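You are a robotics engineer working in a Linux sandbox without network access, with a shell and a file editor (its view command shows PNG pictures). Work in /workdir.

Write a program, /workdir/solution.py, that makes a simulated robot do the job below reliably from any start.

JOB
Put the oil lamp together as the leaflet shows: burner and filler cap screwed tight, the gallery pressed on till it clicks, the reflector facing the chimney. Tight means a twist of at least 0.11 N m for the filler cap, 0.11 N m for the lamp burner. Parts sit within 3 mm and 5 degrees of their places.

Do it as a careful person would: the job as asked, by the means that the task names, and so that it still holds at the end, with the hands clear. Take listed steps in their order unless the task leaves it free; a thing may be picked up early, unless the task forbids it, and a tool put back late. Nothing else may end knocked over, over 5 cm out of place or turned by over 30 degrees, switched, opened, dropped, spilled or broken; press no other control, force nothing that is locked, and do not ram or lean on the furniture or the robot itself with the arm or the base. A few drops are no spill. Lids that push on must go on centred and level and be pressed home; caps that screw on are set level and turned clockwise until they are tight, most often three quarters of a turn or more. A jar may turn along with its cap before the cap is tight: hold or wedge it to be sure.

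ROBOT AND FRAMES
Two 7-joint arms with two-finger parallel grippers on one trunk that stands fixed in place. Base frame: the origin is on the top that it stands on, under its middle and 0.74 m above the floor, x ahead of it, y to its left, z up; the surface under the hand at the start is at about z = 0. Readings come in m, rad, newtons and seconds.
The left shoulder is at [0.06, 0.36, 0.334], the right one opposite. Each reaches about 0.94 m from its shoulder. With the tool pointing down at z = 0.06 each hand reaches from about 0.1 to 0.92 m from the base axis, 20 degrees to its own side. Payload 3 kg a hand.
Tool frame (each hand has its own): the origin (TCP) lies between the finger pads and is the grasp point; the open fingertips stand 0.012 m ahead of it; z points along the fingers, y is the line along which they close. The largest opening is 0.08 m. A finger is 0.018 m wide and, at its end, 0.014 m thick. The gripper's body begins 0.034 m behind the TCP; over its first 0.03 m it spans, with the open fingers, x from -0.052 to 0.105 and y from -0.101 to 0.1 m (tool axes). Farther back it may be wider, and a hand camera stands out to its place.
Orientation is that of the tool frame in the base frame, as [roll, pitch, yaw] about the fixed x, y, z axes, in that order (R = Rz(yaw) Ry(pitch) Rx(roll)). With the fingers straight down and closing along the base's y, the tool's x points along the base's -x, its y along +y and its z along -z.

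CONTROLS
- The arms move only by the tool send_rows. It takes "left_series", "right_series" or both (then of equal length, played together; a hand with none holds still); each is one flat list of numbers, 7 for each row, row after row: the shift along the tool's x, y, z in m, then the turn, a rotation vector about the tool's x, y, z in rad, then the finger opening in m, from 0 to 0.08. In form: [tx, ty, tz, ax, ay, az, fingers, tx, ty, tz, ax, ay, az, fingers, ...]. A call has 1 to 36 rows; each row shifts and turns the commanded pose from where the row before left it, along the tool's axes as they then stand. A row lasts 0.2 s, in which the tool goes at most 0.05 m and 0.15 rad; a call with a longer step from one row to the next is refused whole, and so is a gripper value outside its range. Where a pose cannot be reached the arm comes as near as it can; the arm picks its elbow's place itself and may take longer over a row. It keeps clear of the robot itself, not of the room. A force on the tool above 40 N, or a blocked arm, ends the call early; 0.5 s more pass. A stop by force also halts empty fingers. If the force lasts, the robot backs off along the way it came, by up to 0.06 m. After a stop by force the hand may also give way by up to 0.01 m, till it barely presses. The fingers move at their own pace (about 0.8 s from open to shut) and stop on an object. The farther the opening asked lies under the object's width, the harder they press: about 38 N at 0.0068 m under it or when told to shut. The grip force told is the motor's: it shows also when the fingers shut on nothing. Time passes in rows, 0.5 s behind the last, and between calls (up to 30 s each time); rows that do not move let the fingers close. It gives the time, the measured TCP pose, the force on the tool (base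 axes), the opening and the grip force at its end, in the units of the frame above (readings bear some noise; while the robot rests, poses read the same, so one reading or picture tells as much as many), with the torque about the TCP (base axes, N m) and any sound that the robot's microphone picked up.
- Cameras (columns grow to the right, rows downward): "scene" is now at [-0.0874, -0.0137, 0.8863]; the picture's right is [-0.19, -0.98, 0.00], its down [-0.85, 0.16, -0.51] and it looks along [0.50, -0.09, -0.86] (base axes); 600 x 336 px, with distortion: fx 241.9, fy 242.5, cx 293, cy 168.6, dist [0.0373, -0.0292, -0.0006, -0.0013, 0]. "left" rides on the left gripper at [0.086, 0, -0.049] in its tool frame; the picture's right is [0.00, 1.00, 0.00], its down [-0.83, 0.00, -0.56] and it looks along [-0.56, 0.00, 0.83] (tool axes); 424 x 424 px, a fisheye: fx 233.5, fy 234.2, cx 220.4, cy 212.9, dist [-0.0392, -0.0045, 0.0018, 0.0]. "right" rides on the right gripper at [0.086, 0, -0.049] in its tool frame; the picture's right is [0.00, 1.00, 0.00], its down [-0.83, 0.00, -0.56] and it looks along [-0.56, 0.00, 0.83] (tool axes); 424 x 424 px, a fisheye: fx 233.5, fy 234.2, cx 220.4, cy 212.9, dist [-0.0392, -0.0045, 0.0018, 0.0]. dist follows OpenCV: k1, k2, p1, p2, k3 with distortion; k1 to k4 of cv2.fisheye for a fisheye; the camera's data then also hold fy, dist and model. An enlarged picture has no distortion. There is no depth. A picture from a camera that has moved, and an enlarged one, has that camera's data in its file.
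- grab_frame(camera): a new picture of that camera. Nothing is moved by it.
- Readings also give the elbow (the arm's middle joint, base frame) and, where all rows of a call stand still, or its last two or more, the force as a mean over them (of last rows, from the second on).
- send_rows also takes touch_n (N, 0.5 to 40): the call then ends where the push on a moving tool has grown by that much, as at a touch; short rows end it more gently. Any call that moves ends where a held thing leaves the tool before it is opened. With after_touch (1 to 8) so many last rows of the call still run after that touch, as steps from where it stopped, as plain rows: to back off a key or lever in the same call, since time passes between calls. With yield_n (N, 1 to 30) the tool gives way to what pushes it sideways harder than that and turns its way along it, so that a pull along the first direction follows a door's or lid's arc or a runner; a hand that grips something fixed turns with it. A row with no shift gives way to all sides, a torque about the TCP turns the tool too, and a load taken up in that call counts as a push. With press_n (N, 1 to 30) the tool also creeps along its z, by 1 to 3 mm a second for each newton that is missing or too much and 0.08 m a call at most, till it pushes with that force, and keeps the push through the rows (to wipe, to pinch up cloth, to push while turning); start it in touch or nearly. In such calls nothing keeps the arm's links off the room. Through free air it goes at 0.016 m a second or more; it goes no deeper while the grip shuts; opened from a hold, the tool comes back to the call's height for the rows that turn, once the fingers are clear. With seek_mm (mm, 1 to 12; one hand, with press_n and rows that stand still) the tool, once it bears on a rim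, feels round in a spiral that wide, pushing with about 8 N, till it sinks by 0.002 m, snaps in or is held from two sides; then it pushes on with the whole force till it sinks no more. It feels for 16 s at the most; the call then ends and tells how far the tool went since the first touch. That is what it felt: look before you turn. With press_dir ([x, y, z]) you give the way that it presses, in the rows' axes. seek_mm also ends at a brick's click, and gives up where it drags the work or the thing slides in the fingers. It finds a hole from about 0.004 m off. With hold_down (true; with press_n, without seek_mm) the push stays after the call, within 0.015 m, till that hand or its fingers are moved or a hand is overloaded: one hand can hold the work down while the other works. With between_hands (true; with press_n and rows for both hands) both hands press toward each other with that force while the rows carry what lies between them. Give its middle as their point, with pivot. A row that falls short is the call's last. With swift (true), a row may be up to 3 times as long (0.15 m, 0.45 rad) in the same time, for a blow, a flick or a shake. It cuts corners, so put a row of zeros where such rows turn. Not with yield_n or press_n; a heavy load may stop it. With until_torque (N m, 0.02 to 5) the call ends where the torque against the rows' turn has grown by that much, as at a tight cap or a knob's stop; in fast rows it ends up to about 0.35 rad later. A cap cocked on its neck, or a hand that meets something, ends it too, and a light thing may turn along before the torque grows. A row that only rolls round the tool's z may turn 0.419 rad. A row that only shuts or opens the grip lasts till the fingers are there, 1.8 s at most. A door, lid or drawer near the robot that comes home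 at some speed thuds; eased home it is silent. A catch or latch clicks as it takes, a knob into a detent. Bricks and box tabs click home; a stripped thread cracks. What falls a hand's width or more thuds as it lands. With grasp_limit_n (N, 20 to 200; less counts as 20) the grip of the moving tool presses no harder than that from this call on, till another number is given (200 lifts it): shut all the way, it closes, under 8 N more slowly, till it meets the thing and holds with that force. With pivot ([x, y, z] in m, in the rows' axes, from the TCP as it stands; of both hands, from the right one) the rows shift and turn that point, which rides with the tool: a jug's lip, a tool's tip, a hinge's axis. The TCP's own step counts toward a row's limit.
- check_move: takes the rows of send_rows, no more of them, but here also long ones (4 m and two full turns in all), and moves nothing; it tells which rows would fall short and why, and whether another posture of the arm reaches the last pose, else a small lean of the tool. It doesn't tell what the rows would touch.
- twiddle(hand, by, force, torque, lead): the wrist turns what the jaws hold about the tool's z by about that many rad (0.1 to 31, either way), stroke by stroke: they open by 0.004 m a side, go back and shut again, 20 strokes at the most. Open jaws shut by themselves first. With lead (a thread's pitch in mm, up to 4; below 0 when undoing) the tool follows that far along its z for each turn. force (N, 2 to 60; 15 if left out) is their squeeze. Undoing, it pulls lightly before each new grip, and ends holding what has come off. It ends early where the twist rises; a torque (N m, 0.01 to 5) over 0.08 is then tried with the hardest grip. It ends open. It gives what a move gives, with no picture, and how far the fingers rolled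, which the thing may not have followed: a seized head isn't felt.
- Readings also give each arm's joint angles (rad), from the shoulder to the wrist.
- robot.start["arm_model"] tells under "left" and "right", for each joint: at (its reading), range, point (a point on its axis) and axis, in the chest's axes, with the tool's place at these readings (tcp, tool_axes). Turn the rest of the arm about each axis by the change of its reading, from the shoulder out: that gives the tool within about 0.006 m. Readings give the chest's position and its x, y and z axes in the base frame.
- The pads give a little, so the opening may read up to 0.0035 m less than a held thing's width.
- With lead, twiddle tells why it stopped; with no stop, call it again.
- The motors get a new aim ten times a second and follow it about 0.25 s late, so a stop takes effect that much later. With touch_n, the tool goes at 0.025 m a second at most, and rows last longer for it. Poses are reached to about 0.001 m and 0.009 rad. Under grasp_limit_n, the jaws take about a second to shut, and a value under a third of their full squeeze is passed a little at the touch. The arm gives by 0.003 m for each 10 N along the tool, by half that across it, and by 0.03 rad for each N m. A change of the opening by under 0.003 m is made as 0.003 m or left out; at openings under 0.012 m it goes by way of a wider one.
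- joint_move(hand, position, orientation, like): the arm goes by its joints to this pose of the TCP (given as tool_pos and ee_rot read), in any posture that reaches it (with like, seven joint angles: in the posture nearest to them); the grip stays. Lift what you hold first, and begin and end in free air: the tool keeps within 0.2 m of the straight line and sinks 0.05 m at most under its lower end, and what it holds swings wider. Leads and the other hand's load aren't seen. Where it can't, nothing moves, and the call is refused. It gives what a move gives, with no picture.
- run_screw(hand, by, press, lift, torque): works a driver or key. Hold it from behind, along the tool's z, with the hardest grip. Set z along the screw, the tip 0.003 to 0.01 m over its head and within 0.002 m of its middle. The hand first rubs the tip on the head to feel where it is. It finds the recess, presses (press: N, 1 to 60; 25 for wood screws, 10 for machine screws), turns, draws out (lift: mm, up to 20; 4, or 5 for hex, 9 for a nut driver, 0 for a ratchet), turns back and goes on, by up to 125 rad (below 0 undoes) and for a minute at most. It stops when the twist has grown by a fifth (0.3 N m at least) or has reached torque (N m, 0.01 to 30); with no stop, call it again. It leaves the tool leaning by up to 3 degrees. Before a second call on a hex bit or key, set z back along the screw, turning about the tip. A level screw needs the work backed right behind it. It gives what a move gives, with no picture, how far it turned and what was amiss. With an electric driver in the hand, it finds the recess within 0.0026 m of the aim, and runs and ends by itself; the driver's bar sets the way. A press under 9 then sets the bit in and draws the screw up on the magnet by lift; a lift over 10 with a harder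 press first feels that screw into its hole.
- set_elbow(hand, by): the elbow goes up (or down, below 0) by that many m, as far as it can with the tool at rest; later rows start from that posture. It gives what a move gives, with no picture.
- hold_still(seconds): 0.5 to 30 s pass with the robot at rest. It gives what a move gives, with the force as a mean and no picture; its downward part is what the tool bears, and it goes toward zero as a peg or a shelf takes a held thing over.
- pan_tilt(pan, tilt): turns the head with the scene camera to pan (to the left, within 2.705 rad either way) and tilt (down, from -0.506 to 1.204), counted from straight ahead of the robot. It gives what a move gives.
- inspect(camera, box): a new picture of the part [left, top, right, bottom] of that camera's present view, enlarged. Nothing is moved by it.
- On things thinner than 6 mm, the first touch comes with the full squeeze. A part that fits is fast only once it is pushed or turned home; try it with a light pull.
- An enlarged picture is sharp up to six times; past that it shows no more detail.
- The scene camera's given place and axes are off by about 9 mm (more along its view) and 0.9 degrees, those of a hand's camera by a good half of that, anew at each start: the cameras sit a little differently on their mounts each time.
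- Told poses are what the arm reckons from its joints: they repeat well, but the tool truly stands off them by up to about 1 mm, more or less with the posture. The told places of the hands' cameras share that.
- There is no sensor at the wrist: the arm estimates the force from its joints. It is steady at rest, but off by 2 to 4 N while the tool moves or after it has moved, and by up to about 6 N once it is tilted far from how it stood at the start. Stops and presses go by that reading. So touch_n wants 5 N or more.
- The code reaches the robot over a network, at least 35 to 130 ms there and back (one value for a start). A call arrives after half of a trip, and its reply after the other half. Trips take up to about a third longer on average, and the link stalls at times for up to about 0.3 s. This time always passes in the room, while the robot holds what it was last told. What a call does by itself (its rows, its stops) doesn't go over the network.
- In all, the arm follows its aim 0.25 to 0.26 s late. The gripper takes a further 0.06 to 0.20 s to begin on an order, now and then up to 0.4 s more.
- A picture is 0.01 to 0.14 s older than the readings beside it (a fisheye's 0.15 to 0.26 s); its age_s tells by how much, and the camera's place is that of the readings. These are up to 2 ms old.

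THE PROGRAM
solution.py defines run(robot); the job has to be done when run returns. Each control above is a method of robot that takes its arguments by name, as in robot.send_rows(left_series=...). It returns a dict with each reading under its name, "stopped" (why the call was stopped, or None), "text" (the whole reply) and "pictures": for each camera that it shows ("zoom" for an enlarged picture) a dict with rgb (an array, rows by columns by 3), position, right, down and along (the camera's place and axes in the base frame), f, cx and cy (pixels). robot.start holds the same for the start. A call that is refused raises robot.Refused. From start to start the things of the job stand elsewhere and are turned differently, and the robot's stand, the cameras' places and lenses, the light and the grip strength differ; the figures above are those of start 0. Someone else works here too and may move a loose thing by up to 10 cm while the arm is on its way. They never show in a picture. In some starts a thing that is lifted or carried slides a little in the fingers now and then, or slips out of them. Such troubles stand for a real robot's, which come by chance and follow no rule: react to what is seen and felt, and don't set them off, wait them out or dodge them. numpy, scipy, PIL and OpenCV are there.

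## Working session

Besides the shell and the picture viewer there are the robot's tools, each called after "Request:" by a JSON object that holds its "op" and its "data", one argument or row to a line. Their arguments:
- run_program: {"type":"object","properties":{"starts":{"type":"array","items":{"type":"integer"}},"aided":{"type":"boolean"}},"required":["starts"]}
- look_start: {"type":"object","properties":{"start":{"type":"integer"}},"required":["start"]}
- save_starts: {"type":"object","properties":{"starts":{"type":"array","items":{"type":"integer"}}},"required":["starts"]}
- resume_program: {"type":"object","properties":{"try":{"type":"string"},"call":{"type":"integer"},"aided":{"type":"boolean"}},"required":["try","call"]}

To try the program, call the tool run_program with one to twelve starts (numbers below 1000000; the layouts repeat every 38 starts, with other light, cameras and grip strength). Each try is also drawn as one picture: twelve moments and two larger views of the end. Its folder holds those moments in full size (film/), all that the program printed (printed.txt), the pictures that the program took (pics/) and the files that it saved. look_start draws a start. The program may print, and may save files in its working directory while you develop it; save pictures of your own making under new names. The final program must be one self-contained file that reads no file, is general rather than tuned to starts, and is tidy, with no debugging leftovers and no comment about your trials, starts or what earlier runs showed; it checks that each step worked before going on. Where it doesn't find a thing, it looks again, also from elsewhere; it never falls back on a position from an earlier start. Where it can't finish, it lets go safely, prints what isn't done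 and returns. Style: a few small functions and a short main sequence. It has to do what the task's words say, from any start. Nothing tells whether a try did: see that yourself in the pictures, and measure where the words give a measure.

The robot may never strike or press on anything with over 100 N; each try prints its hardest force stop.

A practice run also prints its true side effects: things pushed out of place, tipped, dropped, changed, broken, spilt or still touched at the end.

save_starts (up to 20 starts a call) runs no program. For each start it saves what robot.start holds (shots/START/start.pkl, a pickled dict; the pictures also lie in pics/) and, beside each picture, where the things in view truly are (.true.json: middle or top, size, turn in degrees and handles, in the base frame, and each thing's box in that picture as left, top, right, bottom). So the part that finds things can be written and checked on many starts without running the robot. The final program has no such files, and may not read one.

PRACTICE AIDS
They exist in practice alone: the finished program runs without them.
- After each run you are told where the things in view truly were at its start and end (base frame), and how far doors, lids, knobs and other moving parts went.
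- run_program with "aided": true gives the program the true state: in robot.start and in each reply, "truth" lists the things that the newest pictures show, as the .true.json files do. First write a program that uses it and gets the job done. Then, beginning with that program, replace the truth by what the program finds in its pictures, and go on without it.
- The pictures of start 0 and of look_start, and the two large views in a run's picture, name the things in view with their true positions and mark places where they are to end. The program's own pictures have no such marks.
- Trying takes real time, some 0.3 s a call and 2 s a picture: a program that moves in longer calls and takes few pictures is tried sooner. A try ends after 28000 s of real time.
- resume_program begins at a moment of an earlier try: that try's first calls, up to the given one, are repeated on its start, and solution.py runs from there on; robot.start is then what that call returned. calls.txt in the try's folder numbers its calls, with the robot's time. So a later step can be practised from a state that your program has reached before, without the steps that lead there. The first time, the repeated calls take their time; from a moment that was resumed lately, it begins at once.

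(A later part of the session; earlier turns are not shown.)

View /workdir/pics/a.png

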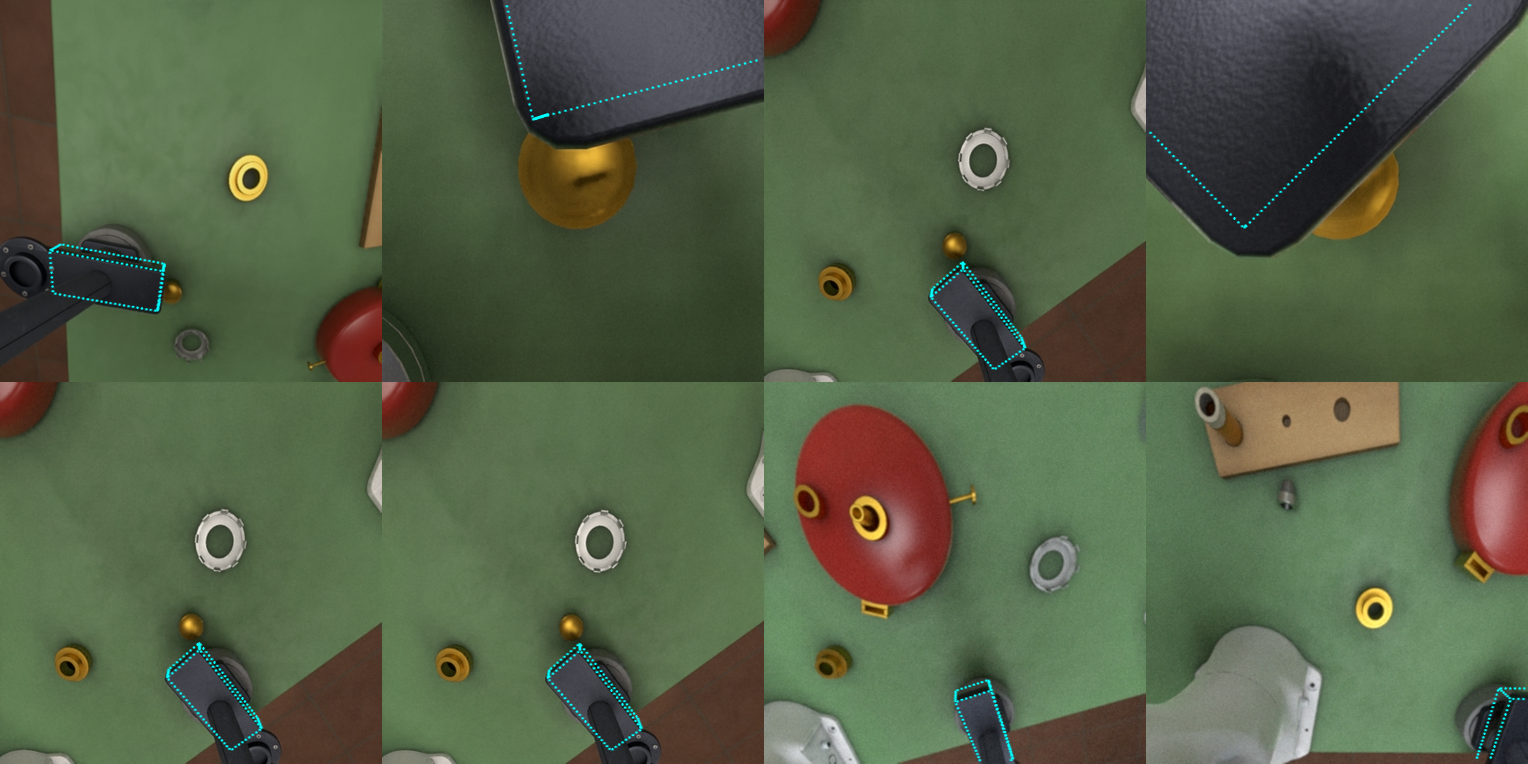

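```bash
cd /workdir && wc -l src/*.py && cat src/a_head.py src/b_shapes.py src/c_fit.py
```

```text
   77 src/a_head.py
  178 src/b_shapes.py
  185 src/c_fit.py
  114 src/d_arm.py
   48 src/e_parts.py
  110 src/f_robot.py
  152 src/g_cell.py
  155 src/h_look.py
  132 src/i_find.py
  227 src/j_job.py
 1378 total
"""Put the oil lamp together as its leaflet shows.

Lengths are in millimetres and angles in radians; a pose is a 4 x 4 matrix in the base frame.
Things are found by colour and then measured by fitting the edges of their shapes to pictures.
"""
from contextlib import suppress
from copy import copy
from dataclasses import dataclass
from functools import cached_property
from itertools import islice, product

import cv2
import numpy as np
from numpy.linalg import inv, norm
from scipy.ndimage import gaussian_filter1d, map_coordinates
from scipy.sparse.csgraph import dijkstra
from scipy.spatial import ConvexHull
from scipy.spatial.distance import cdist
from scipy.spatial.transform import Rotation


class Trouble(Exception):
    """A step did not go as meant."""


# ---------------------------------------------------------------- poses

def pose(shift=(0, 0, 0), turn=(0, 0, 0)):
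    """Pose, or stack of poses, from a shift and a rotation vector."""
    shift, turn = np.broadcast_arrays(np.asarray(shift, float), np.asarray(turn, float))
    result = np.tile(np.eye(4), shift.shape[:-1] + (1, 1))
    matrices = Rotation.from_rotvec(turn.reshape(-1, 3).copy()).as_matrix()
    result[..., :3, :3] = matrices.reshape(shift.shape + (3,))
    result[..., :3, 3] = shift
    return result


def spin(axis, angle):
    """Turn about the x, y or z axis."""
    return pose(turn=np.multiply.outer(angle, np.eye(3)["xyz".index(axis)]))


def raised(frame, height):
    return pose((0, 0, height)) @ frame


def moved(frame, points):
    return points @ frame[..., :3, :3].swapaxes(-1, -2) + frame[..., None, :3, 3]


def nudged(start, pivot, change):
    """`start` after a shift and turn (six numbers) given in the frame `pivot`."""
    return pivot @ pose(change[..., :3], change[..., 3:]) @ inv(pivot) @ start


def rotation_vector(frame):
    return Rotation.from_matrix(frame[:3, :3]).as_rotvec()


def heading(frame):
    return np.arctan2(frame[1, 0], frame[0, 0])


def angle_between(a, b):
    return np.arctan2(norm(np.cross(a, b)), a @ b)


def along_polyline(corners, step):
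    """Evenly spread points on a polyline, and its direction at each."""
    points, directions = [], []
    for a, b in zip(corners[:-1], corners[1:]):
        count = int(np.ceil(norm(b - a) / step))
        points.append(a + np.outer((np.arange(count) + 0.5) / count, b - a))
        directions.append(np.tile((b - a) / norm(b - a), (count, 1)))
    return np.vstack(points), np.vstack(directions)


# ---------------------------------------------------------------- shapes

class Solid:
    """A flat outline (counter-clockwise) that is swept into a body and stands at `place`."""

    def __init__(self, outline, colour, place=np.eye(4)):
        self.outline = np.array([*outline, outline[0]], float)
        self.colour, self.place = colour, place
        self.corner = self.outline.min(0) - 1
        self.cell = np.ptp(self.outline, axis=0).max() / 800
        cells = ((self.outline - self.corner) / self.cell).round().astype(np.int32)
        mask = cv2.fillPoly(np.zeros(cells.max(0)[::-1] + 3, np.uint8), [cells], 1)
        self.mask = cv2.erode(mask, np.ones((3, 3), np.uint8)) > 0

    @cached_property
    def skin(self):
        """Points on its surface, in the frame of the shape that it belongs to."""
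        return moved(self.place, self.surface(np.clip(np.ptp(self.outline, axis=0).max() / 12, 5, 15)))

    def in_outline(self, u, v):
        rows = np.clip((v - self.corner[1]) / self.cell + 0.5, 0, self.mask.shape[0] - 1)
        columns = np.clip((u - self.corner[0]) / self.cell + 0.5, 0, self.mask.shape[1] - 1)
        return self.mask[rows.astype(int), columns.astype(int)]


class Turned(Solid):
    """An outline (r, z) turned about z. `rims` are the circles (r, z) that show as edges."""

    def __init__(self, outline, colour, rims=(), place=np.eye(4)):
        super().__init__(outline, colour, place)
        self.rims = rims

    def contains(self, points):
        return self.in_outline(np.hypot(points[..., 0], points[..., 1]) + self.cell * 2, points[..., 2])

    @staticmethod
    def circle(radius, height, step):
        angle = np.linspace(0, 2 * np.pi, int(2 * np.pi * radius / step) + 6, endpoint=False)
        cos, sin = np.cos(angle), np.sin(angle)
        return np.c_[radius * cos, radius * sin, height + 0 * cos], np.c_[-sin, cos, 0 * cos]

    def surface(self, step):
        rings = np.vstack([self.outline, along_polyline(self.outline, step)[0]])
        return np.vstack([self.circle(r, z, step)[0] for r, z in rings])

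    def edges(self, eye, step):
        """Points and directions of the rims and of the outline as seen from `eye`."""
        found = [self.circle(r, z, step) for r, z in self.rims]
        sides = np.diff(self.outline, axis=0)[:, ::-1] * (1, -1)
        for corner, *normals in zip(self.outline[1:], sides, np.roll(sides, -1, axis=0)):
            if corner[0] > 0 and all(norm(corner - rim) > 0.5 for rim in self.rims):
                points, directions = self.circle(*corner, step)
                facing = np.c_[points[:, :2] @ eye[:2] / corner[0] - corner[0], eye[2] - points[:, 2]] @ np.transpose(normals)
                found.append((points[facing.prod(1) < 0], directions[facing.prod(1) < 0]))
        (r, z), (dr, dz) = (a.T for a in along_polyline(self.outline, step))
        cosine = (r + dr / np.maximum(dz, 1e-6) * (eye[2] - z)) / np.hypot(*eye[:2])
        grazed = (abs(cosine) < 1) & (dz > 0.1)
        r, z, dr, dz, cosine = (a[grazed] for a in (r, z, dr, dz, cosine))
        for side in (-1, 1):
            angle = np.arctan2(eye[1], eye[0]) + side * np.arccos(cosine)
            cos, sin = np.cos(angle), np.sin(angle)
            found.append((np.c_[r * cos, r * sin, z], np.c_[dr * cos, dr * sin, dz]))
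        return found


class Prism(Solid):
    """An outline (x, z) drawn out along y from `front` to `back`."""

    def __init__(self, outline, front, back, colour, place=np.eye(4)):
        super().__init__(outline, colour, place)
        self.front, self.back = front, back

    def contains(self, points):
        x, y, z = np.moveaxis(points, -1, 0)
        return self.in_outline(x, z) & (y > self.front + 0.1) & (y < self.back - 0.1)

    def surface(self, step):
        ring = np.vstack([self.outline, along_polyline(self.outline, step)[0]])
        layers = np.linspace(self.front, self.back, int((self.back - self.front) / step) + 2)
        return np.vstack([np.insert(ring, 1, y, axis=1) for y in layers])

    def edges(self, eye, step):
        ends = [np.insert(self.outline, 1, y, axis=1) for y in (self.front, self.back)]
        lines = ends + [np.array(pair) for pair in zip(ends[0][1:], ends[1][1:])]
        return [along_polyline(line, step) for line in lines]


def box(x, y, z, colour, place=np.eye(4)):
    return Prism([(x[0], z[0]), (x[1], z[0]), (x[1], z[1]), (x[0], z[1])], *y, colour, place)


class Shape:
    """A thing made of solids."""

    def __init__(self, *solids):
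        self.solids = solids

    def plus(self, other, place):
        """This shape with another one fixed to it."""
        added = [copy(solid) for solid in other.solids]
        for solid in added:
            solid.skin, solid.place = moved(place, solid.skin), place @ solid.place
        return Shape(*self.solids, *added)

    @cached_property
    def surface(self):
        return np.vstack([solid.skin for solid in self.solids])

    @cached_property
    def bounds(self):
        """Lowest and highest corner of each solid."""
        return [(solid.skin.min(0), solid.skin.max(0)) for solid in self.solids]

    @cached_property
    def middle(self):
        return (self.surface.min(0) + self.surface.max(0)) / 2

    @cached_property
    def radius(self):
        return norm(self.surface - self.middle, axis=1).max()

    def hides(self, points):
        """Which of the points lie inside opaque material."""
        inside = np.zeros(points.shape[:-1], bool)
        near = norm(points - self.middle, axis=-1) < self.radius + 1
        for solid in self.solids:
            if solid.colour != "glass":
                inside[near] |= solid.contains(moved(inv(solid.place), points[near]))
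        return inside

    def edges(self, eye, step):
        found = [(moved(s.place, points), directions @ s.place[:3, :3].T) for s in self.solids
                 for points, directions in s.edges(moved(inv(s.place), eye)[0], step)]
        return [np.vstack(column) for column in zip(*found)]


NECK = pose((57.9, 0, 0))
SLOT = pose((0, 86.6, 0))
FONT = Shape(
    Turned([(0, 0), (78, 0), (79.7, 3), (79.6, 50.2), (79, 53.6), (77.7, 55.4), (74, 56.8), (0, 62)], "red"),
    Turned([(10.3, 60), (16.45, 60), (16.45, 77.3), (10.3, 77.6)], "brass", [(16.45, 77.3), (10.3, 77.6)]),
    Turned([(4.05, 60), (5.9, 60), (5.9, 111.8), (4.05, 111.8)], "brass", [(5.65, 111.8), (4.05, 111.8)]),
    Turned([(7.8, 56), (11.4, 56), (11.4, 77.3), (7.8, 77.6)], "brass", [(11.4, 77.3), (7.8, 77.6)], NECK),
    Prism([(-16, -7.5), (16, -7.5), (16, 6.9), (12.1, 6.9), (12.1, -3.5), (-12.1, -3.5), (-12.1, 6.9), (-16, 6.9)],
          -51.6, -6, "brass", SLOT @ spin("x", -np.pi / 2)),
    box((-16, 16), (3.5, 6.9), (6, 51.6), "brass", SLOT),
    Turned([(0, 80), (1.4, 80), (1.4, 103.5), (7.4, 103.5), (7.4, 107.4), (0, 107.4)], "brass",
           [(7.4, 103.5), (7.4, 107.4)], spin("z", 3.578) @ pose((0, 0, 44)) @ spin("y", np.pi / 2)))
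SIEVE = Shape(Turned(
    [(0, 0), (5.4, 0), (7.4, 3), (7.4, 13), (10.75, 13), (10.75, 22), (6.95, 22), (6.95, 13.5), (0, 13.5)],
    "steel", [(5.4, 0), (10.75, 13), (10.75, 22), (6.95, 22)]))
CAP = Shape(Turned(
    [(12.2, 0), (15.87, 0), (15.87, 23.9), (12, 25.4), (0, 26), (0, 22), (12.2, 22)],
    "brass", [(12.2, 0), (15.87, 0), (15.87, 22), (15.87, 23.9)]))
WICK = Shape(
    Turned([(6.45, 0), (8.4, 0), (9.55, 1.5), (9.55, 67), (6.45, 67)], "brass", [(6.45, 0), (8.4, 0)]),
    Turned([(6.45, 67), (9.62, 67), (9.62, 82), (6.45, 82)], "steel", [(9.62, 66.8), (9.42, 82), (6.45, 82)]))
BURNER = Shape(Turned(
    [(17, 0), (22.85, 0), (22.85, 26), (15.9, 26), (15.9, 44), (10.35, 44), (10.35, 16), (17, 16)],
    "brass", [(17, 0), (22.85, 0), (22.85, 16), (22.8, 26), (15.9, 26), (15.85, 44), (10.35, 44)]))
SPREADER = Shape(Turned(
    [(0, 0), (2.1, 0), (3.55, 2), (3.55, 14), (9, 14), (9, 27), (6.5, 28), (0, 28)],
    "brass", [(2.1, 0), (9, 14), (9, 27)]))
GALLERY = Shape(Turned(
    [(16.4, 0), (29.07, 0), (29.07, 14.4), (27, 14.4), (25, 10), (25, 5), (16.4, 5)],
    "steel", [(16.4, 0), (29.07, 0), (29.07, 5), (29.07, 14.4), (16.4, 5)]))
CHIMNEY = Shape(Turned(
    [(0, 0), (24.5, 0), (24.5, 24), (34.4, 55), (34.4, 68.5), (21, 118), (21, 150), (0, 150)],
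    "glass", [(24.5, 0), (21, 150), (18.85, 150)]))
DISC = pose((0, -4.6, 135))
REFLECTOR = Shape(
    Prism([(-8, 0), (8, 0), (11, 4.5), (11, 152), (-11, 152), (-11, 4.5)], -2.5, 2.5, "brass"),
    Prism([(50 * np.cos(a), 50 * np.sin(a)) for a in np.arange(16) * np.pi / 8], -2.1, 2.1, "mirror", DISC))
BLOCK = Shape(box((-45, 45), (-35, 35), (0, 36), "wood"))
RACK = Shape(box((-95, 95), (-30, 30), (0, 16), "wood"))
LEAFLET = Shape(Prism([(-96, 0), (96, 0), (57, 265)], -210, 210, "paper"))


# ---------------------------------------------------------------- fitting shapes to pictures

def camera_pose(picture):
    axes = np.c_[picture["right"], picture["down"], picture["along"]]
    return pose(1000 * np.array(picture["position"]), Rotation.from_matrix(axes).as_rotvec())


def view_of(picture, correction=np.eye(4), screens=()):
    centre = np.array([picture["cx"], picture["cy"]])
    return View(picture["rgb"], picture["f"], centre, camera_pose(picture) @ correction, screens)


class View:
    """A picture without distortion. `screens` are the (shape, pose) pairs that may hide things in it."""

    def __init__(self, rgb, focal, centre, place, screens=()):
        self.rgb, self.focal, self.centre, self.pose, self.screens = rgb, focal, centre, place, list(screens)
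        self.size = np.array(rgb.shape[1::-1])

    @property
    def eye(self):
        return self.pose[:3, 3]

    def reduced(self, scale):
        """The same view with fewer pixels."""
        if scale >= 1:
            return self
        rgb = cv2.resize(self.rgb, None, fx=scale, fy=scale, interpolation=cv2.INTER_AREA)
        return View(rgb, self.focal * scale, (self.centre + 0.5) * scale - 0.5, self.pose, self.screens)

    def around(self, pixels, margin):
        """The part of the view that holds these pixels."""
        low, high = (pixels.min(0) - margin).clip(0).astype(int), (pixels.max(0) + margin).astype(int)
        return View(self.rgb[low[1]:high[1], low[0]:high[0]], self.focal, self.centre - low, self.pose, self.screens)

    def project(self, points):
        local = (points - self.eye) @ self.pose[:3, :3]
        return self.centre + self.focal * local[..., :2] / np.maximum(local[..., 2:], 1)

    def covers(self, pixels):
        return ((pixels > 3) & (pixels < self.size - 4)).all(-1)

    def on_level(self, pixel, height):
        """The point at that height that shows at this pixel."""
        ray = self.pose[:3, :3] @ np.r_[(pixel - self.centre) / self.focal, 1]
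        return self.eye + ray * (height - self.eye[2]) / ray[2]

    def pixel_size(self, points):
        return np.median((points - self.eye) @ self.pose[:3, 2]) / self.focal

    def sees(self, points, shape, place):
        """Which of these points of a placed shape are in the picture and not hidden."""
        rays = self.eye - points
        length = norm(rays, axis=1, keepdims=True)
        steps = 0.5 + np.linspace(0, 1, 90) ** 2 * np.minimum(length - 25, 200)
        samples = points[:, None] + steps[..., None] * (rays / length)[:, None]
        seen = self.covers(self.project(points))
        for screen, where in [(shape, place)] + [s for s in self.screens if s[0] is not shape]:
            seen[seen] = ~screen.hides(moved(inv(where), samples[seen])).any(1)
        return seen

    def edges(self, shape, place, spacing=4):
        """The visible edge points of a placed shape (in its own frame) and their normals in the picture."""
        step = spacing * self.pixel_size(moved(place, shape.middle))
        points, directions = shape.edges(moved(inv(place), self.eye)[0], step)
        seen = self.sees(moved(place, points), shape, place)
        points, directions = points[seen], directions[seen]
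        tangents = self.project(moved(place, points + 0.1 * directions)) - self.project(moved(place, points))
        return points, tangents[:, ::-1] * (1, -1) / (norm(tangents, axis=1, keepdims=True) + 1e-9)

    @cached_property
    def strengths(self):
        """Edge strength for each of 12 directions of the normal."""
        smooth = cv2.GaussianBlur(np.sqrt(self.rgb.astype(np.float32) + 4), (0, 0), 1.0)
        gx, gy = (cv2.Sobel(smooth, cv2.CV_32F, *order) / 8 for order in ((1, 0), (0, 1)))
        xx, xy, yy = (gx * gx).sum(2), (gx * gy).sum(2), (gy * gy).sum(2)
        across = np.sqrt(np.abs([xx * c * c + 2 * xy * c * s + yy * s * s for c, s in
                                 ((np.cos(a), np.sin(a)) for a in np.arange(12) * np.pi / 12)], dtype=np.float32))
        return np.maximum(across - np.roll(across, 6, axis=0), 0)

    @cached_property
    def support(self):
        """From 0 to 1: how well an edge is borne out at or next to each pixel."""
        return np.array([cv2.GaussianBlur(s * s / (s * s + 0.12 ** 2), (0, 0), 1.0) for s in self.strengths])

    @staticmethod
    def direction_index(normals):
        return np.round(np.arctan2(normals[:, 1], normals[:, 0]) * 12 / np.pi).astype(int) % 12

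    def score(self, points, normals, places):
        """Mean support of the edges, for each of a stack of poses."""
        pixels = self.project(moved(places, points))
        u, v = np.moveaxis(np.clip(pixels + 0.5, 0, self.size - 1).astype(int), -1, 0)
        return (self.support[self.direction_index(normals), v, u] * self.covers(pixels)).sum(-1) / max(len(points), 20)

    def match(self, shape, place, reach):
        """Pair the shape's edge points with the picture's nearest strong edges."""
        points, normals = self.edges(shape, place)
        unit = max(0.6, 0.15 / self.pixel_size(moved(place, shape.middle)))
        offsets = np.linspace(-reach, reach, 61) * unit
        probes = self.project(moved(place, points))[:, None] + offsets[:, None] * normals[:, None]
        layers = np.broadcast_to(self.direction_index(normals)[:, None], probes.shape[:2])
        profile = map_coordinates(self.strengths, [layers, probes[..., 1], probes[..., 0]], order=1)
        profile = gaussian_filter1d(profile, 15 / (reach * unit), axis=1, mode="nearest")
        peaks = (profile[:, 1:-1] > profile[:, :-2]) & (profile[:, 1:-1] >= profile[:, 2:])
        merit = peaks * profile[:, 1:-1] * np.exp(-(offsets[1:-1] / (reach * unit)) ** 2)
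        best, strength = merit.argmax(1) + 1, merit.max(1, initial=0)
        weights = strength ** 2 / (strength ** 2 + 0.1 ** 2) / unit
        return points, probes[np.arange(len(points)), best], normals * weights[:, None]

    def misfit(self, matches, place):
        points, pixels, normals = matches
        return ((self.project(moved(place, points)) - pixels) * normals).sum(1)


def robust_solve(misfits, spread, change, rounds=3):
    """Least squares that discounts stray edges; `spread` is each unknown's expected size."""
    steps = np.diag(spread)[spread > 0]
    for _ in range(rounds):
        misfit = misfits(change)
        slopes = np.array([misfits(change + 1e-3 * step) - misfit for step in steps]) * 1e3
        weighted = slopes * 0.1 / (1 + misfit ** 2)
        pull = weighted @ misfit + change[spread > 0] / spread[spread > 0]
        change = change - np.linalg.solve(weighted @ slopes.T + np.eye(len(steps)), pull) @ steps
    return change


def search(view, shape, guess, span, pivot=None, tries=15000):
    """The best-supported pose on ever finer grids that reach `span` (shift, turn) around the guess."""
    pivot, span = guess if pivot is None else pivot, np.array(span, float)
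    while True:
        points, normals = view.edges(shape, guess, 8)
        if len(points) < 10:
            return guess
        pixels = view.project(moved(nudged(guess, pivot, 1e-3 * np.eye(7, 6)), points))
        reach = 1000 * span * norm(pixels[:6] - pixels[6], axis=2).mean(1)
        step = max(2.0, (np.prod(2 * reach[reach > 0]) / tries) ** (1 / (reach > 0).sum()))
        counts = np.ceil(reach / step).astype(int)
        places = nudged(guess, pivot, np.array(list(product(*map(np.linspace, -span, span, 2 * counts + 1)))))
        coarse = view.reduced(2 / step)
        scores = np.concatenate([coarse.score(points, normals, part) for part in np.array_split(places, 10)])
        best = places[scores.argmax()]
        if step == 2:
            return best
        guess, pivot, span = best, best @ inv(guess) @ pivot, span * np.minimum(1.5 / np.maximum(counts, 1), 0.7)


def refine(views, shape, guess, spread, pivot=None, start=None):
    """The pose near the guess whose edges lie best on the pictures' edges."""
    pivot = guess if pivot is None else pivot
    offset = np.eye(4) if start is None else inv(pivot) @ start @ inv(guess) @ pivot
    change, spread = np.r_[offset[:3, 3], rotation_vector(offset)], np.array(spread, float)
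    for reach in (6, 4, 3, 2.5):
        matches = [view.match(shape, nudged(guess, pivot, change), reach) for view in views]

        def misfits(x):
            place = nudged(guess, pivot, x)
            return np.concatenate([view.misfit(m, place) for view, m in zip(views, matches)])
        change = robust_solve(misfits, spread, change)
    return nudged(guess, pivot, change)


def agreement(view, shape, place):
    return float(view.score(*view.edges(shape, place), place))


def calibrate(views, shape, places):
    """The camera's offset from its told place, and the shape's pose, from views around it.

    `places` are the poses that fit each view alone."""
    spread, change = np.array([6, 6, 6, 0.015, 0.015, 0.015, 15, 15, 0.3, 0, 0, 0.1]), np.zeros(12)
    anchor, told = pose((*places[0][:2, 3], 0), (0, 0, heading(places[0]))), [view.pose for view in views]

    def misfits(x):
        for view, camera in zip(views, told):
            view.pose = camera @ pose(x[:3], x[3:6])
        return np.concatenate([view.misfit(m, anchor @ pose(x[6:9], x[9:])) for view, m in zip(views, matches)])
    for rounds in (12, 4, 4):
        matches = [view.match(shape, place, 2.5) for view, place in zip(views, places)]
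        change = robust_solve(misfits, spread, change, rounds)
        misfits(change)
        places = [anchor @ pose(change[6:9], change[9:])] * len(views)
    return pose(change[:3], change[3:6]), places[0]
```

```bash
cd /workdir && cat src/d_arm.py src/e_parts.py src/f_robot.py
```

```text
# ---------------------------------------------------------------- the arms' geometry

SHOULDER = np.array([60.0, -360.0, 334.0])
LIMITS = np.array([(-2.86, 2.86), (-1.72, 1.72), (-2.86, 2.86), (0.11, 3.03), (-2.86, 2.86), (-0.57, 3.12),
                   (-3.64, 2.07)])
EASY = np.array([0.4, 0.2, 0, 2.0, 0, 0.9, -0.6])
DOWN = spin("y", np.pi)
CAMERA = pose((86, 0, -48.7)) @ spin("y", -0.5974) @ spin("z", np.pi / 2)


def mirrored(frame, side):
    """The left arm (side 1) is the right one (side -1) in a mirror."""
    mirror = np.diag([1, -side, 1, 1])
    return mirror @ frame @ mirror


def link_frames(joints, side):
    """Frames of the upper arm, the forearm, the wrist and the tool."""
    q = np.moveaxis(joints, -1, 0)
    upper = pose(SHOULDER) @ spin("z", q[0]) @ spin("y", q[1]) @ spin("z", q[2])
    fore = upper @ pose((82.5, 0, 316)) @ spin("y", q[3])
    wrist = fore @ pose((-82.5, 0, 384)) @ spin("z", q[4]) @ spin("y", q[5])
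    tool = wrist @ pose((-88, 0, 207)) @ spin("z", q[6])
    return mirrored(np.stack([upper, fore, wrist, tool]), side)


def postures(tool, side):
    """Joint angles that put the tool at this pose, for a range of angles of the last joint."""
    tool = mirrored(tool, side)
    x, y, _ = moved(inv(tool), SHOULDER)[0]
    q7 = (np.linspace(0, 2 * np.pi, 200, endpoint=False) - np.arctan2(y, x) + 4) % (2 * np.pi) - 4
    q7, branch = (a.ravel() for a in np.meshgrid(q7, (-1, 1)))
    wrist = tool @ spin("z", -q7) @ pose((88, 0, -207))
    reach = wrist[:, :3, 3] - SHOULDER
    upper, fore = np.hypot(82.5, 316), np.hypot(82.5, 384)
    with np.errstate(invalid="ignore"):
        bend = np.arccos(((reach ** 2).sum(1) - upper ** 2 - fore ** 2) / (2 * upper * fore))
        q4 = bend + np.arctan2(82.5, 316) + np.arctan2(82.5, 384)
        a, b = 82.5 * np.cos(q4) - 316 * np.sin(q4) - 82.5, 82.5 * np.sin(q4) + 316 * np.cos(q4) + 384
        x, y, z = np.einsum("nji,nj->in", wrist[:, :3, :3], reach)
        q5 = np.arctan2(-y / a, branch * np.sqrt(1 - (y / a) ** 2))
    q6 = (np.arctan2(a * np.cos(q5), b) - np.arctan2(x, z) + 1) % (2 * np.pi) - 1
    q4, q5, q6, q7, wrist = (v[np.isfinite(q6)] for v in (q4, q5, q6, q7, wrist))
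    ball = wrist @ spin("y", -q6) @ spin("z", -q5) @ spin("y", -q4)
    found = np.vstack([np.c_[np.arctan2(s * ball[:, 1, 2], s * ball[:, 0, 2]), s * np.arccos(ball[:, 2, 2].clip(-1, 1)),
                             np.arctan2(s * ball[:, 2, 1], -s * ball[:, 2, 0]), q4, q5, q6, q7] for s in (-1, 1)])
    return found[((found > LIMITS[:, 0]) & (found < LIMITS[:, 1])).all(1)]


def strain(joints):
    """How awkward a posture is: twisted, or near the joints' limits."""
    room = np.minimum(joints - LIMITS[:, 0], LIMITS[:, 1] - joints)
    return (joints - EASY) ** 2 @ (0.05, 0.02, 0.3, 0.02, 0.3, 0.02, 0.03) + (3 * np.exp(-room / 0.1)).sum(-1)


def nearest_posture(tool, side, like=None):
    """The easiest posture for this pose, near `like` if that is given; None if out of reach."""
    found = postures(tool, side)
    if len(found):
        return found[np.argmin(strain(found) + (0 if like is None else 3 * ((found - like) ** 2).sum(1)))]


# ---------------------------------------------------------------- keeping clear

UPPER, FORE, WRIST, TOOL = range(4)
ARM_BOXES = [
    (UPPER, (0, 0, 230), (82, 0, 316), 70), (FORE, (0, -35, 0), (0, 35, 0), 70), (FORE, (-82, 0, 60), (-82, 0, 384), 62),
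    (WRIST, (0, -65, 0), (0, 65, 0), 58), (WRIST, (-88, 0, -35), (-88, 0, 60), 52),
    (TOOL, (-32, -101, -105), (32, 101, -34), 0), (TOOL, (-54, -20, -100), (112, 20, -39), 0)]
FIXTURES = [
    ((-65, 0, 0), (23, 0, 0), 46), ((-65, 0, 55), (23, 0, 55), 46), ((-10, 0, 90), (-90, 0, 900), 32),
    *[((60, y, 0), (60, y, 334), 72) for y in (-360, 360)], *[((-60, y, 0), (50, y, 0), 100) for y in (-360, 360)]]


def finger_boxes(narrow, wide):
    """Rounded boxes (link, low corner, high corner, radius) that hold the fingers between two openings."""
    return [(TOOL, (-x, min(ys), z[0]), (x, max(ys), z[1]), 0)
            for x, thick, z in ((9, 15, (-8, 12)), (11, 27, (-34, -8))) for sign in (-1, 1)
            for ys in [(sign * narrow / 2, sign * (wide / 2 + thick))]]


def balls(points, radius=0):
    return np.c_[points, np.full(len(points), radius)]


def rod(a, b, radius):
    return balls(np.linspace(a, b, int(norm(np.subtract(a, b)) / 25) + 2), radius)


def arm_balls(joints, side):
    frames = link_frames(joints, side)
    hand = [(TOOL, (0, -70, -60), (0, 70, -60), 55), (TOOL, (-20, 0, -70), (85, 0, -70), 45),
            (TOOL, (0, -40, -15), (0, 40, -15), 32), (UPPER, (0, 0, 0), (0, 0, 230), 65)]
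    shoulder = mirrored(pose(SHOULDER) @ spin("z", joints[0]), side)
    return np.vstack([rod(*moved(frames[link], np.array([a, b])), r) for link, a, b, r in ARM_BOXES[:5] + hand]
                     + [rod(*moved(shoulder, np.array([(0, 0, z), (0, y, 0)])), 58) for y in (-75, 75) for z in (-130, 130)]
                     + [rod(shoulder[:3, 3] * (1, 1, 0), shoulder[:3, 3], 65)])


def gap(frames, boxes, obstacles):
    """Least distance of the boxes from the obstacles (x, y, z, radius), the table and the walls, per posture."""
    gaps = np.full(frames.shape[1], 50.0)
    for link, low, high, radius in boxes:
        frame = frames[link] if np.isscalar(link) else frames[TOOL] @ link
        middle, half = np.add(high, low) / 2, np.subtract(high, low) / 2
        centres, axes = moved(frame, middle[None])[:, 0], frame[:, :3, :3]
        (x, y, z), (dx, dy, dz) = centres.T, (abs(axes) @ half + radius).T
        gaps = np.min([gaps, z - dz, 745 - x - dx, 775 - abs(y) - dy], axis=0)
        posture, near = np.nonzero(cdist(centres, obstacles[:, :3]) < obstacles[:, 3] + norm(half) + radius + 50)
        local = np.einsum("ni,nij->nj", obstacles[near, :3] - centres[posture], axes[posture])
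        np.minimum.at(gaps, posture, norm(np.maximum(abs(local) - half, 0), axis=1) - obstacles[near, 3] - radius)
    return gaps


# ---------------------------------------------------------------- the parts

@dataclass(eq=False)
class Part:
    """`seat` is its place on the font, which it nears from `entry` above; it stands up to `rest` higher until it
    is fastened. The fingers take it where it is `width` wide and stay above its height `floor`. With the part
    `lookout` over the mouth, the hand's camera sees both."""
    name: str
    shape: Shape
    seat: np.ndarray
    entry: float
    width: float
    floor: float
    fastening: str = ""
    rest: float = 0
    lookout: float = 35

    def tilts(self):
        """How far the tool may lean about the line between the pads, each with what speaks against it."""
        if self.shape is REFLECTOR:
            return [(-0.9, 0), (-1.05, 0), (0.9, 0.1), (0.75, 0.1), (-0.75, 0.2), (-1.2, 0.8), (1.05, 1.2), (1.2, 2)]
        return [(0, 0), (0.3, 2.5), (0.6, 3.5), (0.8, 4.5), (0.95, 5), (1.1, 6)]

    def grips(self, tilt):
        """Poses of the tool in the part's frame, leaning to either side."""
        if self.shape is REFLECTOR:
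            return DISC @ spin("z", np.array([0, np.pi])) @ spin("y", tilt) @ pose((0, 0, 41)) @ DOWN
        leans = spin("y", np.unique([-tilt, tilt]))
        return raised(leans, self.floor + 9 * (np.cos(tilt) + np.sin(tilt))) @ pose((0, 0, 3)) @ DOWN

    def turns(self):
        """The turns about its axis that leave it looking the same."""
        return spin("z", np.zeros(1) if self.shape is REFLECTOR else np.arange(24) * np.pi / 12)


ROUND = (SIEVE, CAP, WICK, BURNER, SPREADER, GALLERY, CHIMNEY)
HOLDERS = {REFLECTOR: (BLOCK, pose((0, 0, 4))), WICK: (RACK, pose((-70, 0, 4)))}
PARTS = [
    Part("filler sieve", SIEVE, raised(NECK, 64.6), 13, 22, 14),
    Part("filler cap", CAP, raised(NECK, 65.6), 21, 32, 12, "screw", 6),
    Part("wick", WICK, pose((0, 0, 30)), 82, 19, 64),
    Part("burner", BURNER, pose((0, 0, 62.6)), 50, 32, 30, "screw", 6.5),
    Part("flame spreader", SPREADER, pose((0, 0, 98)), 14, 18, 15.5),
    Part("gallery", GALLERY, pose((0, 0, 88.6)), 38, 58, 2.5, "click", 4),
    Part("chimney", CHIMNEY, pose((0, 0, 93.6)), 33, 42, 126),
    Part("reflector", REFLECTOR, raised(SLOT, 16), 36, 4.4, 0, rest=6, lookout=12)]


# ---------------------------------------------------------------- driving an arm

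class Arm:
    """One arm with its gripper and camera.

    `grip` is the pose of the `held` part in the tool's frame, and `origin` the place that it was taken from."""

    def __init__(self, robot, name, side):
        self.robot, self.name, self.side = robot, name, side
        self.lens = robot.start["pictures"][name]
        self.correction = np.eye(4)
        self.held = self.grip = self.origin = None
        self.opening, self.heard, self.failures = 80, "", []
        self.bias, self.looks = np.zeros(3), 0
        self.read(robot.start)

    def read(self, reply):
        position, angles, self.joints, width, self.force, self.torque = (
            np.array(reply[f"{self.name}_{key}"])
            for key in ("tool_pos", "ee_rot", "joint angles", "width", "wrist_force", "ft_torque"))
        self.told = 1000 * position
        self.tool = pose(self.told + self.bias, Rotation.from_euler("xyz", angles).as_rotvec())
        self.width, self.settled = 1000 * width, False
        self.heard += str(reply.get("heard") or "")
        note(self, reply)  # DBG
        if self.held is not None and self.width < self.held.width / 2:
            self.held = None
            raise Trouble("it has slipped from the fingers")
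        return reply

    def boxes(self):
        """The arm, its fingers and what they hold, as rounded boxes."""
        load = [] if self.held is None else [(self.grip, *corners, 0) for corners in self.held.shape.bounds]
        return ARM_BOXES + finger_boxes(self.width, self.width) + load

    def doubt(self, joints):
        """What speaks against postures because the arm failed to reach ones like them."""
        return sum(4 * np.exp(-((joints - failed) ** 2).sum(-1)) for failed in self.failures)

    def follow(self, poses, **options):
        """One row to each pose in turn, counted from where the tool stands."""
        steps = [inv(a) @ b for a, b in zip([self.tool, *poses], poses)]
        series = [float(n) for s in steps for n in (*s[:3, 3] / 1000, *rotation_vector(s), self.opening / 1000)]
        reply = self.read(self.robot.send_rows(**{f"{self.name}_series": series}, **options))
        if not reply["stopped"] and "press_n" not in options and norm((self.tool - poses[-1])[:3, 3]) < 3:
            self.tool = poses[-1]
        return reply

    def glide(self, goal, step=25, **options):
        """Go straight to a nearby pose."""
        shift, turn = goal[:3, 3] - self.tool[:3, 3], rotation_vector(inv(self.tool) @ goal)
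        shares = np.linspace(0, 1, min(int(max(norm(shift) / step, norm(turn) / 0.12)), 35) + 2)[1:, None]
        return self.follow(pose(shares * shift) @ self.tool @ pose(turn=shares * turn), **options)

    def swing(self, goal, halvings=4):
        """Go to a posture by the joints, in shorter stages where the robot declines a long one."""
        path = link_frames(np.linspace(self.joints, goal, 9), self.side)[TOOL]
        tips, tool, reply = path[:, :3, 3], path[-1], None
        bulge = norm(tips - np.linspace(tips[0], tips[-1], 9), axis=1).max()
        if bulge < 130 and tips[:, 2].min() > tips[[0, -1], 2].min() - 30:
            if 0: print('    swing', STATE['n'] + 1, self.name, self.joints, '->', goal, tool[:3, 3].round(), STATE.get('clock'))  # DBG
            with suppress(self.robot.Refused):
                reply = self.read(self.robot.joint_move(
                    hand=self.name, position=(tool[:3, 3] / 1000).tolist(), like=goal.tolist(),
                    orientation=Rotation.from_matrix(tool[:3, :3]).as_euler("xyz").tolist()))
            if reply is None: print('  REFUSED', self.name, goal, tool[:3, 3])  # DBG
        if reply is None and halvings and abs(goal - self.joints).max() > 0.3:
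            self.swing((self.joints + goal) / 2, halvings - 1)
            return self.swing(goal, halvings - 1)
        reply = reply or self.glide(tool)
        if reply["stopped"] or norm((self.tool - tool)[:3, 3]) > 8:
            self.failures.append(goal)
            raise Trouble(reply["stopped"] or "the arm does not get there")

    def roll(self, angle, **options):
        """Turn about the tool's own axis."""
        return self.follow([self.tool @ spin("z", a) for a in np.linspace(0, angle, int(abs(angle) / 0.4) + 2)[1:]], **options)

    def press_down(self, force, rows, **options):
        return self.follow([self.tool] * rows, press_n=force, press_dir=(-self.tool[2, :3]).tolist(), **options)

    def set_fingers(self, opening, **options):
        self.opening = min(opening, 80)
        return self.follow([self.tool], **options)

    def let_go(self):
        self.held, width = None, self.held.width
        self.set_fingers(width + 8)

    def look(self, points, margin, screens=()):
        """An enlarged view of these points and a margin around them."""
        if not self.settled:
            self.read(self.robot.hold_still(seconds=0.5))
        local = moved(inv(self.tool @ CAMERA @ self.correction), np.atleast_2d(points))
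        aside = norm(local[:, :2], axis=1) + 1e-9
        angle = np.arctan2(aside, local[:, 2])
        scale = self.lens["f"] * angle * (1 + self.lens["dist"][0] * angle ** 2 + self.lens["dist"][1] * angle ** 4)
        pixels = local[:, :2] * (scale / aside)[:, None] + (self.lens["cx"], self.lens["cy"])
        limit = len(self.lens["rgb"])
        half = np.clip(np.ptp(pixels, axis=0).max() / 2 + margin * self.lens["f"] / norm(local, axis=1).mean(), 32, limit / 2)
        middle = np.clip((pixels.min(0) + pixels.max(0)) / 2, half, limit - half)
        box_ = np.r_[middle - half, middle + half].round().astype(int).tolist()
        picture = self.robot.inspect(camera=self.name, box=box_)["pictures"]["zoom"]
        self.tool, self.settled, self.looks = camera_pose(picture) @ inv(CAMERA), True, self.looks + 1
        self.bias += (self.tool[:3, 3] - self.told - self.bias) / self.looks
        fingers = Shape(*[box(*zip(low, high), "black") for _, low, high, _ in finger_boxes(self.width, self.width)])
        load = [] if self.held is None else [(self.held.shape, self.tool @ self.grip)]
        return view_of(picture, self.correction, [*screens, *load, (fingers, self.tool)])
```

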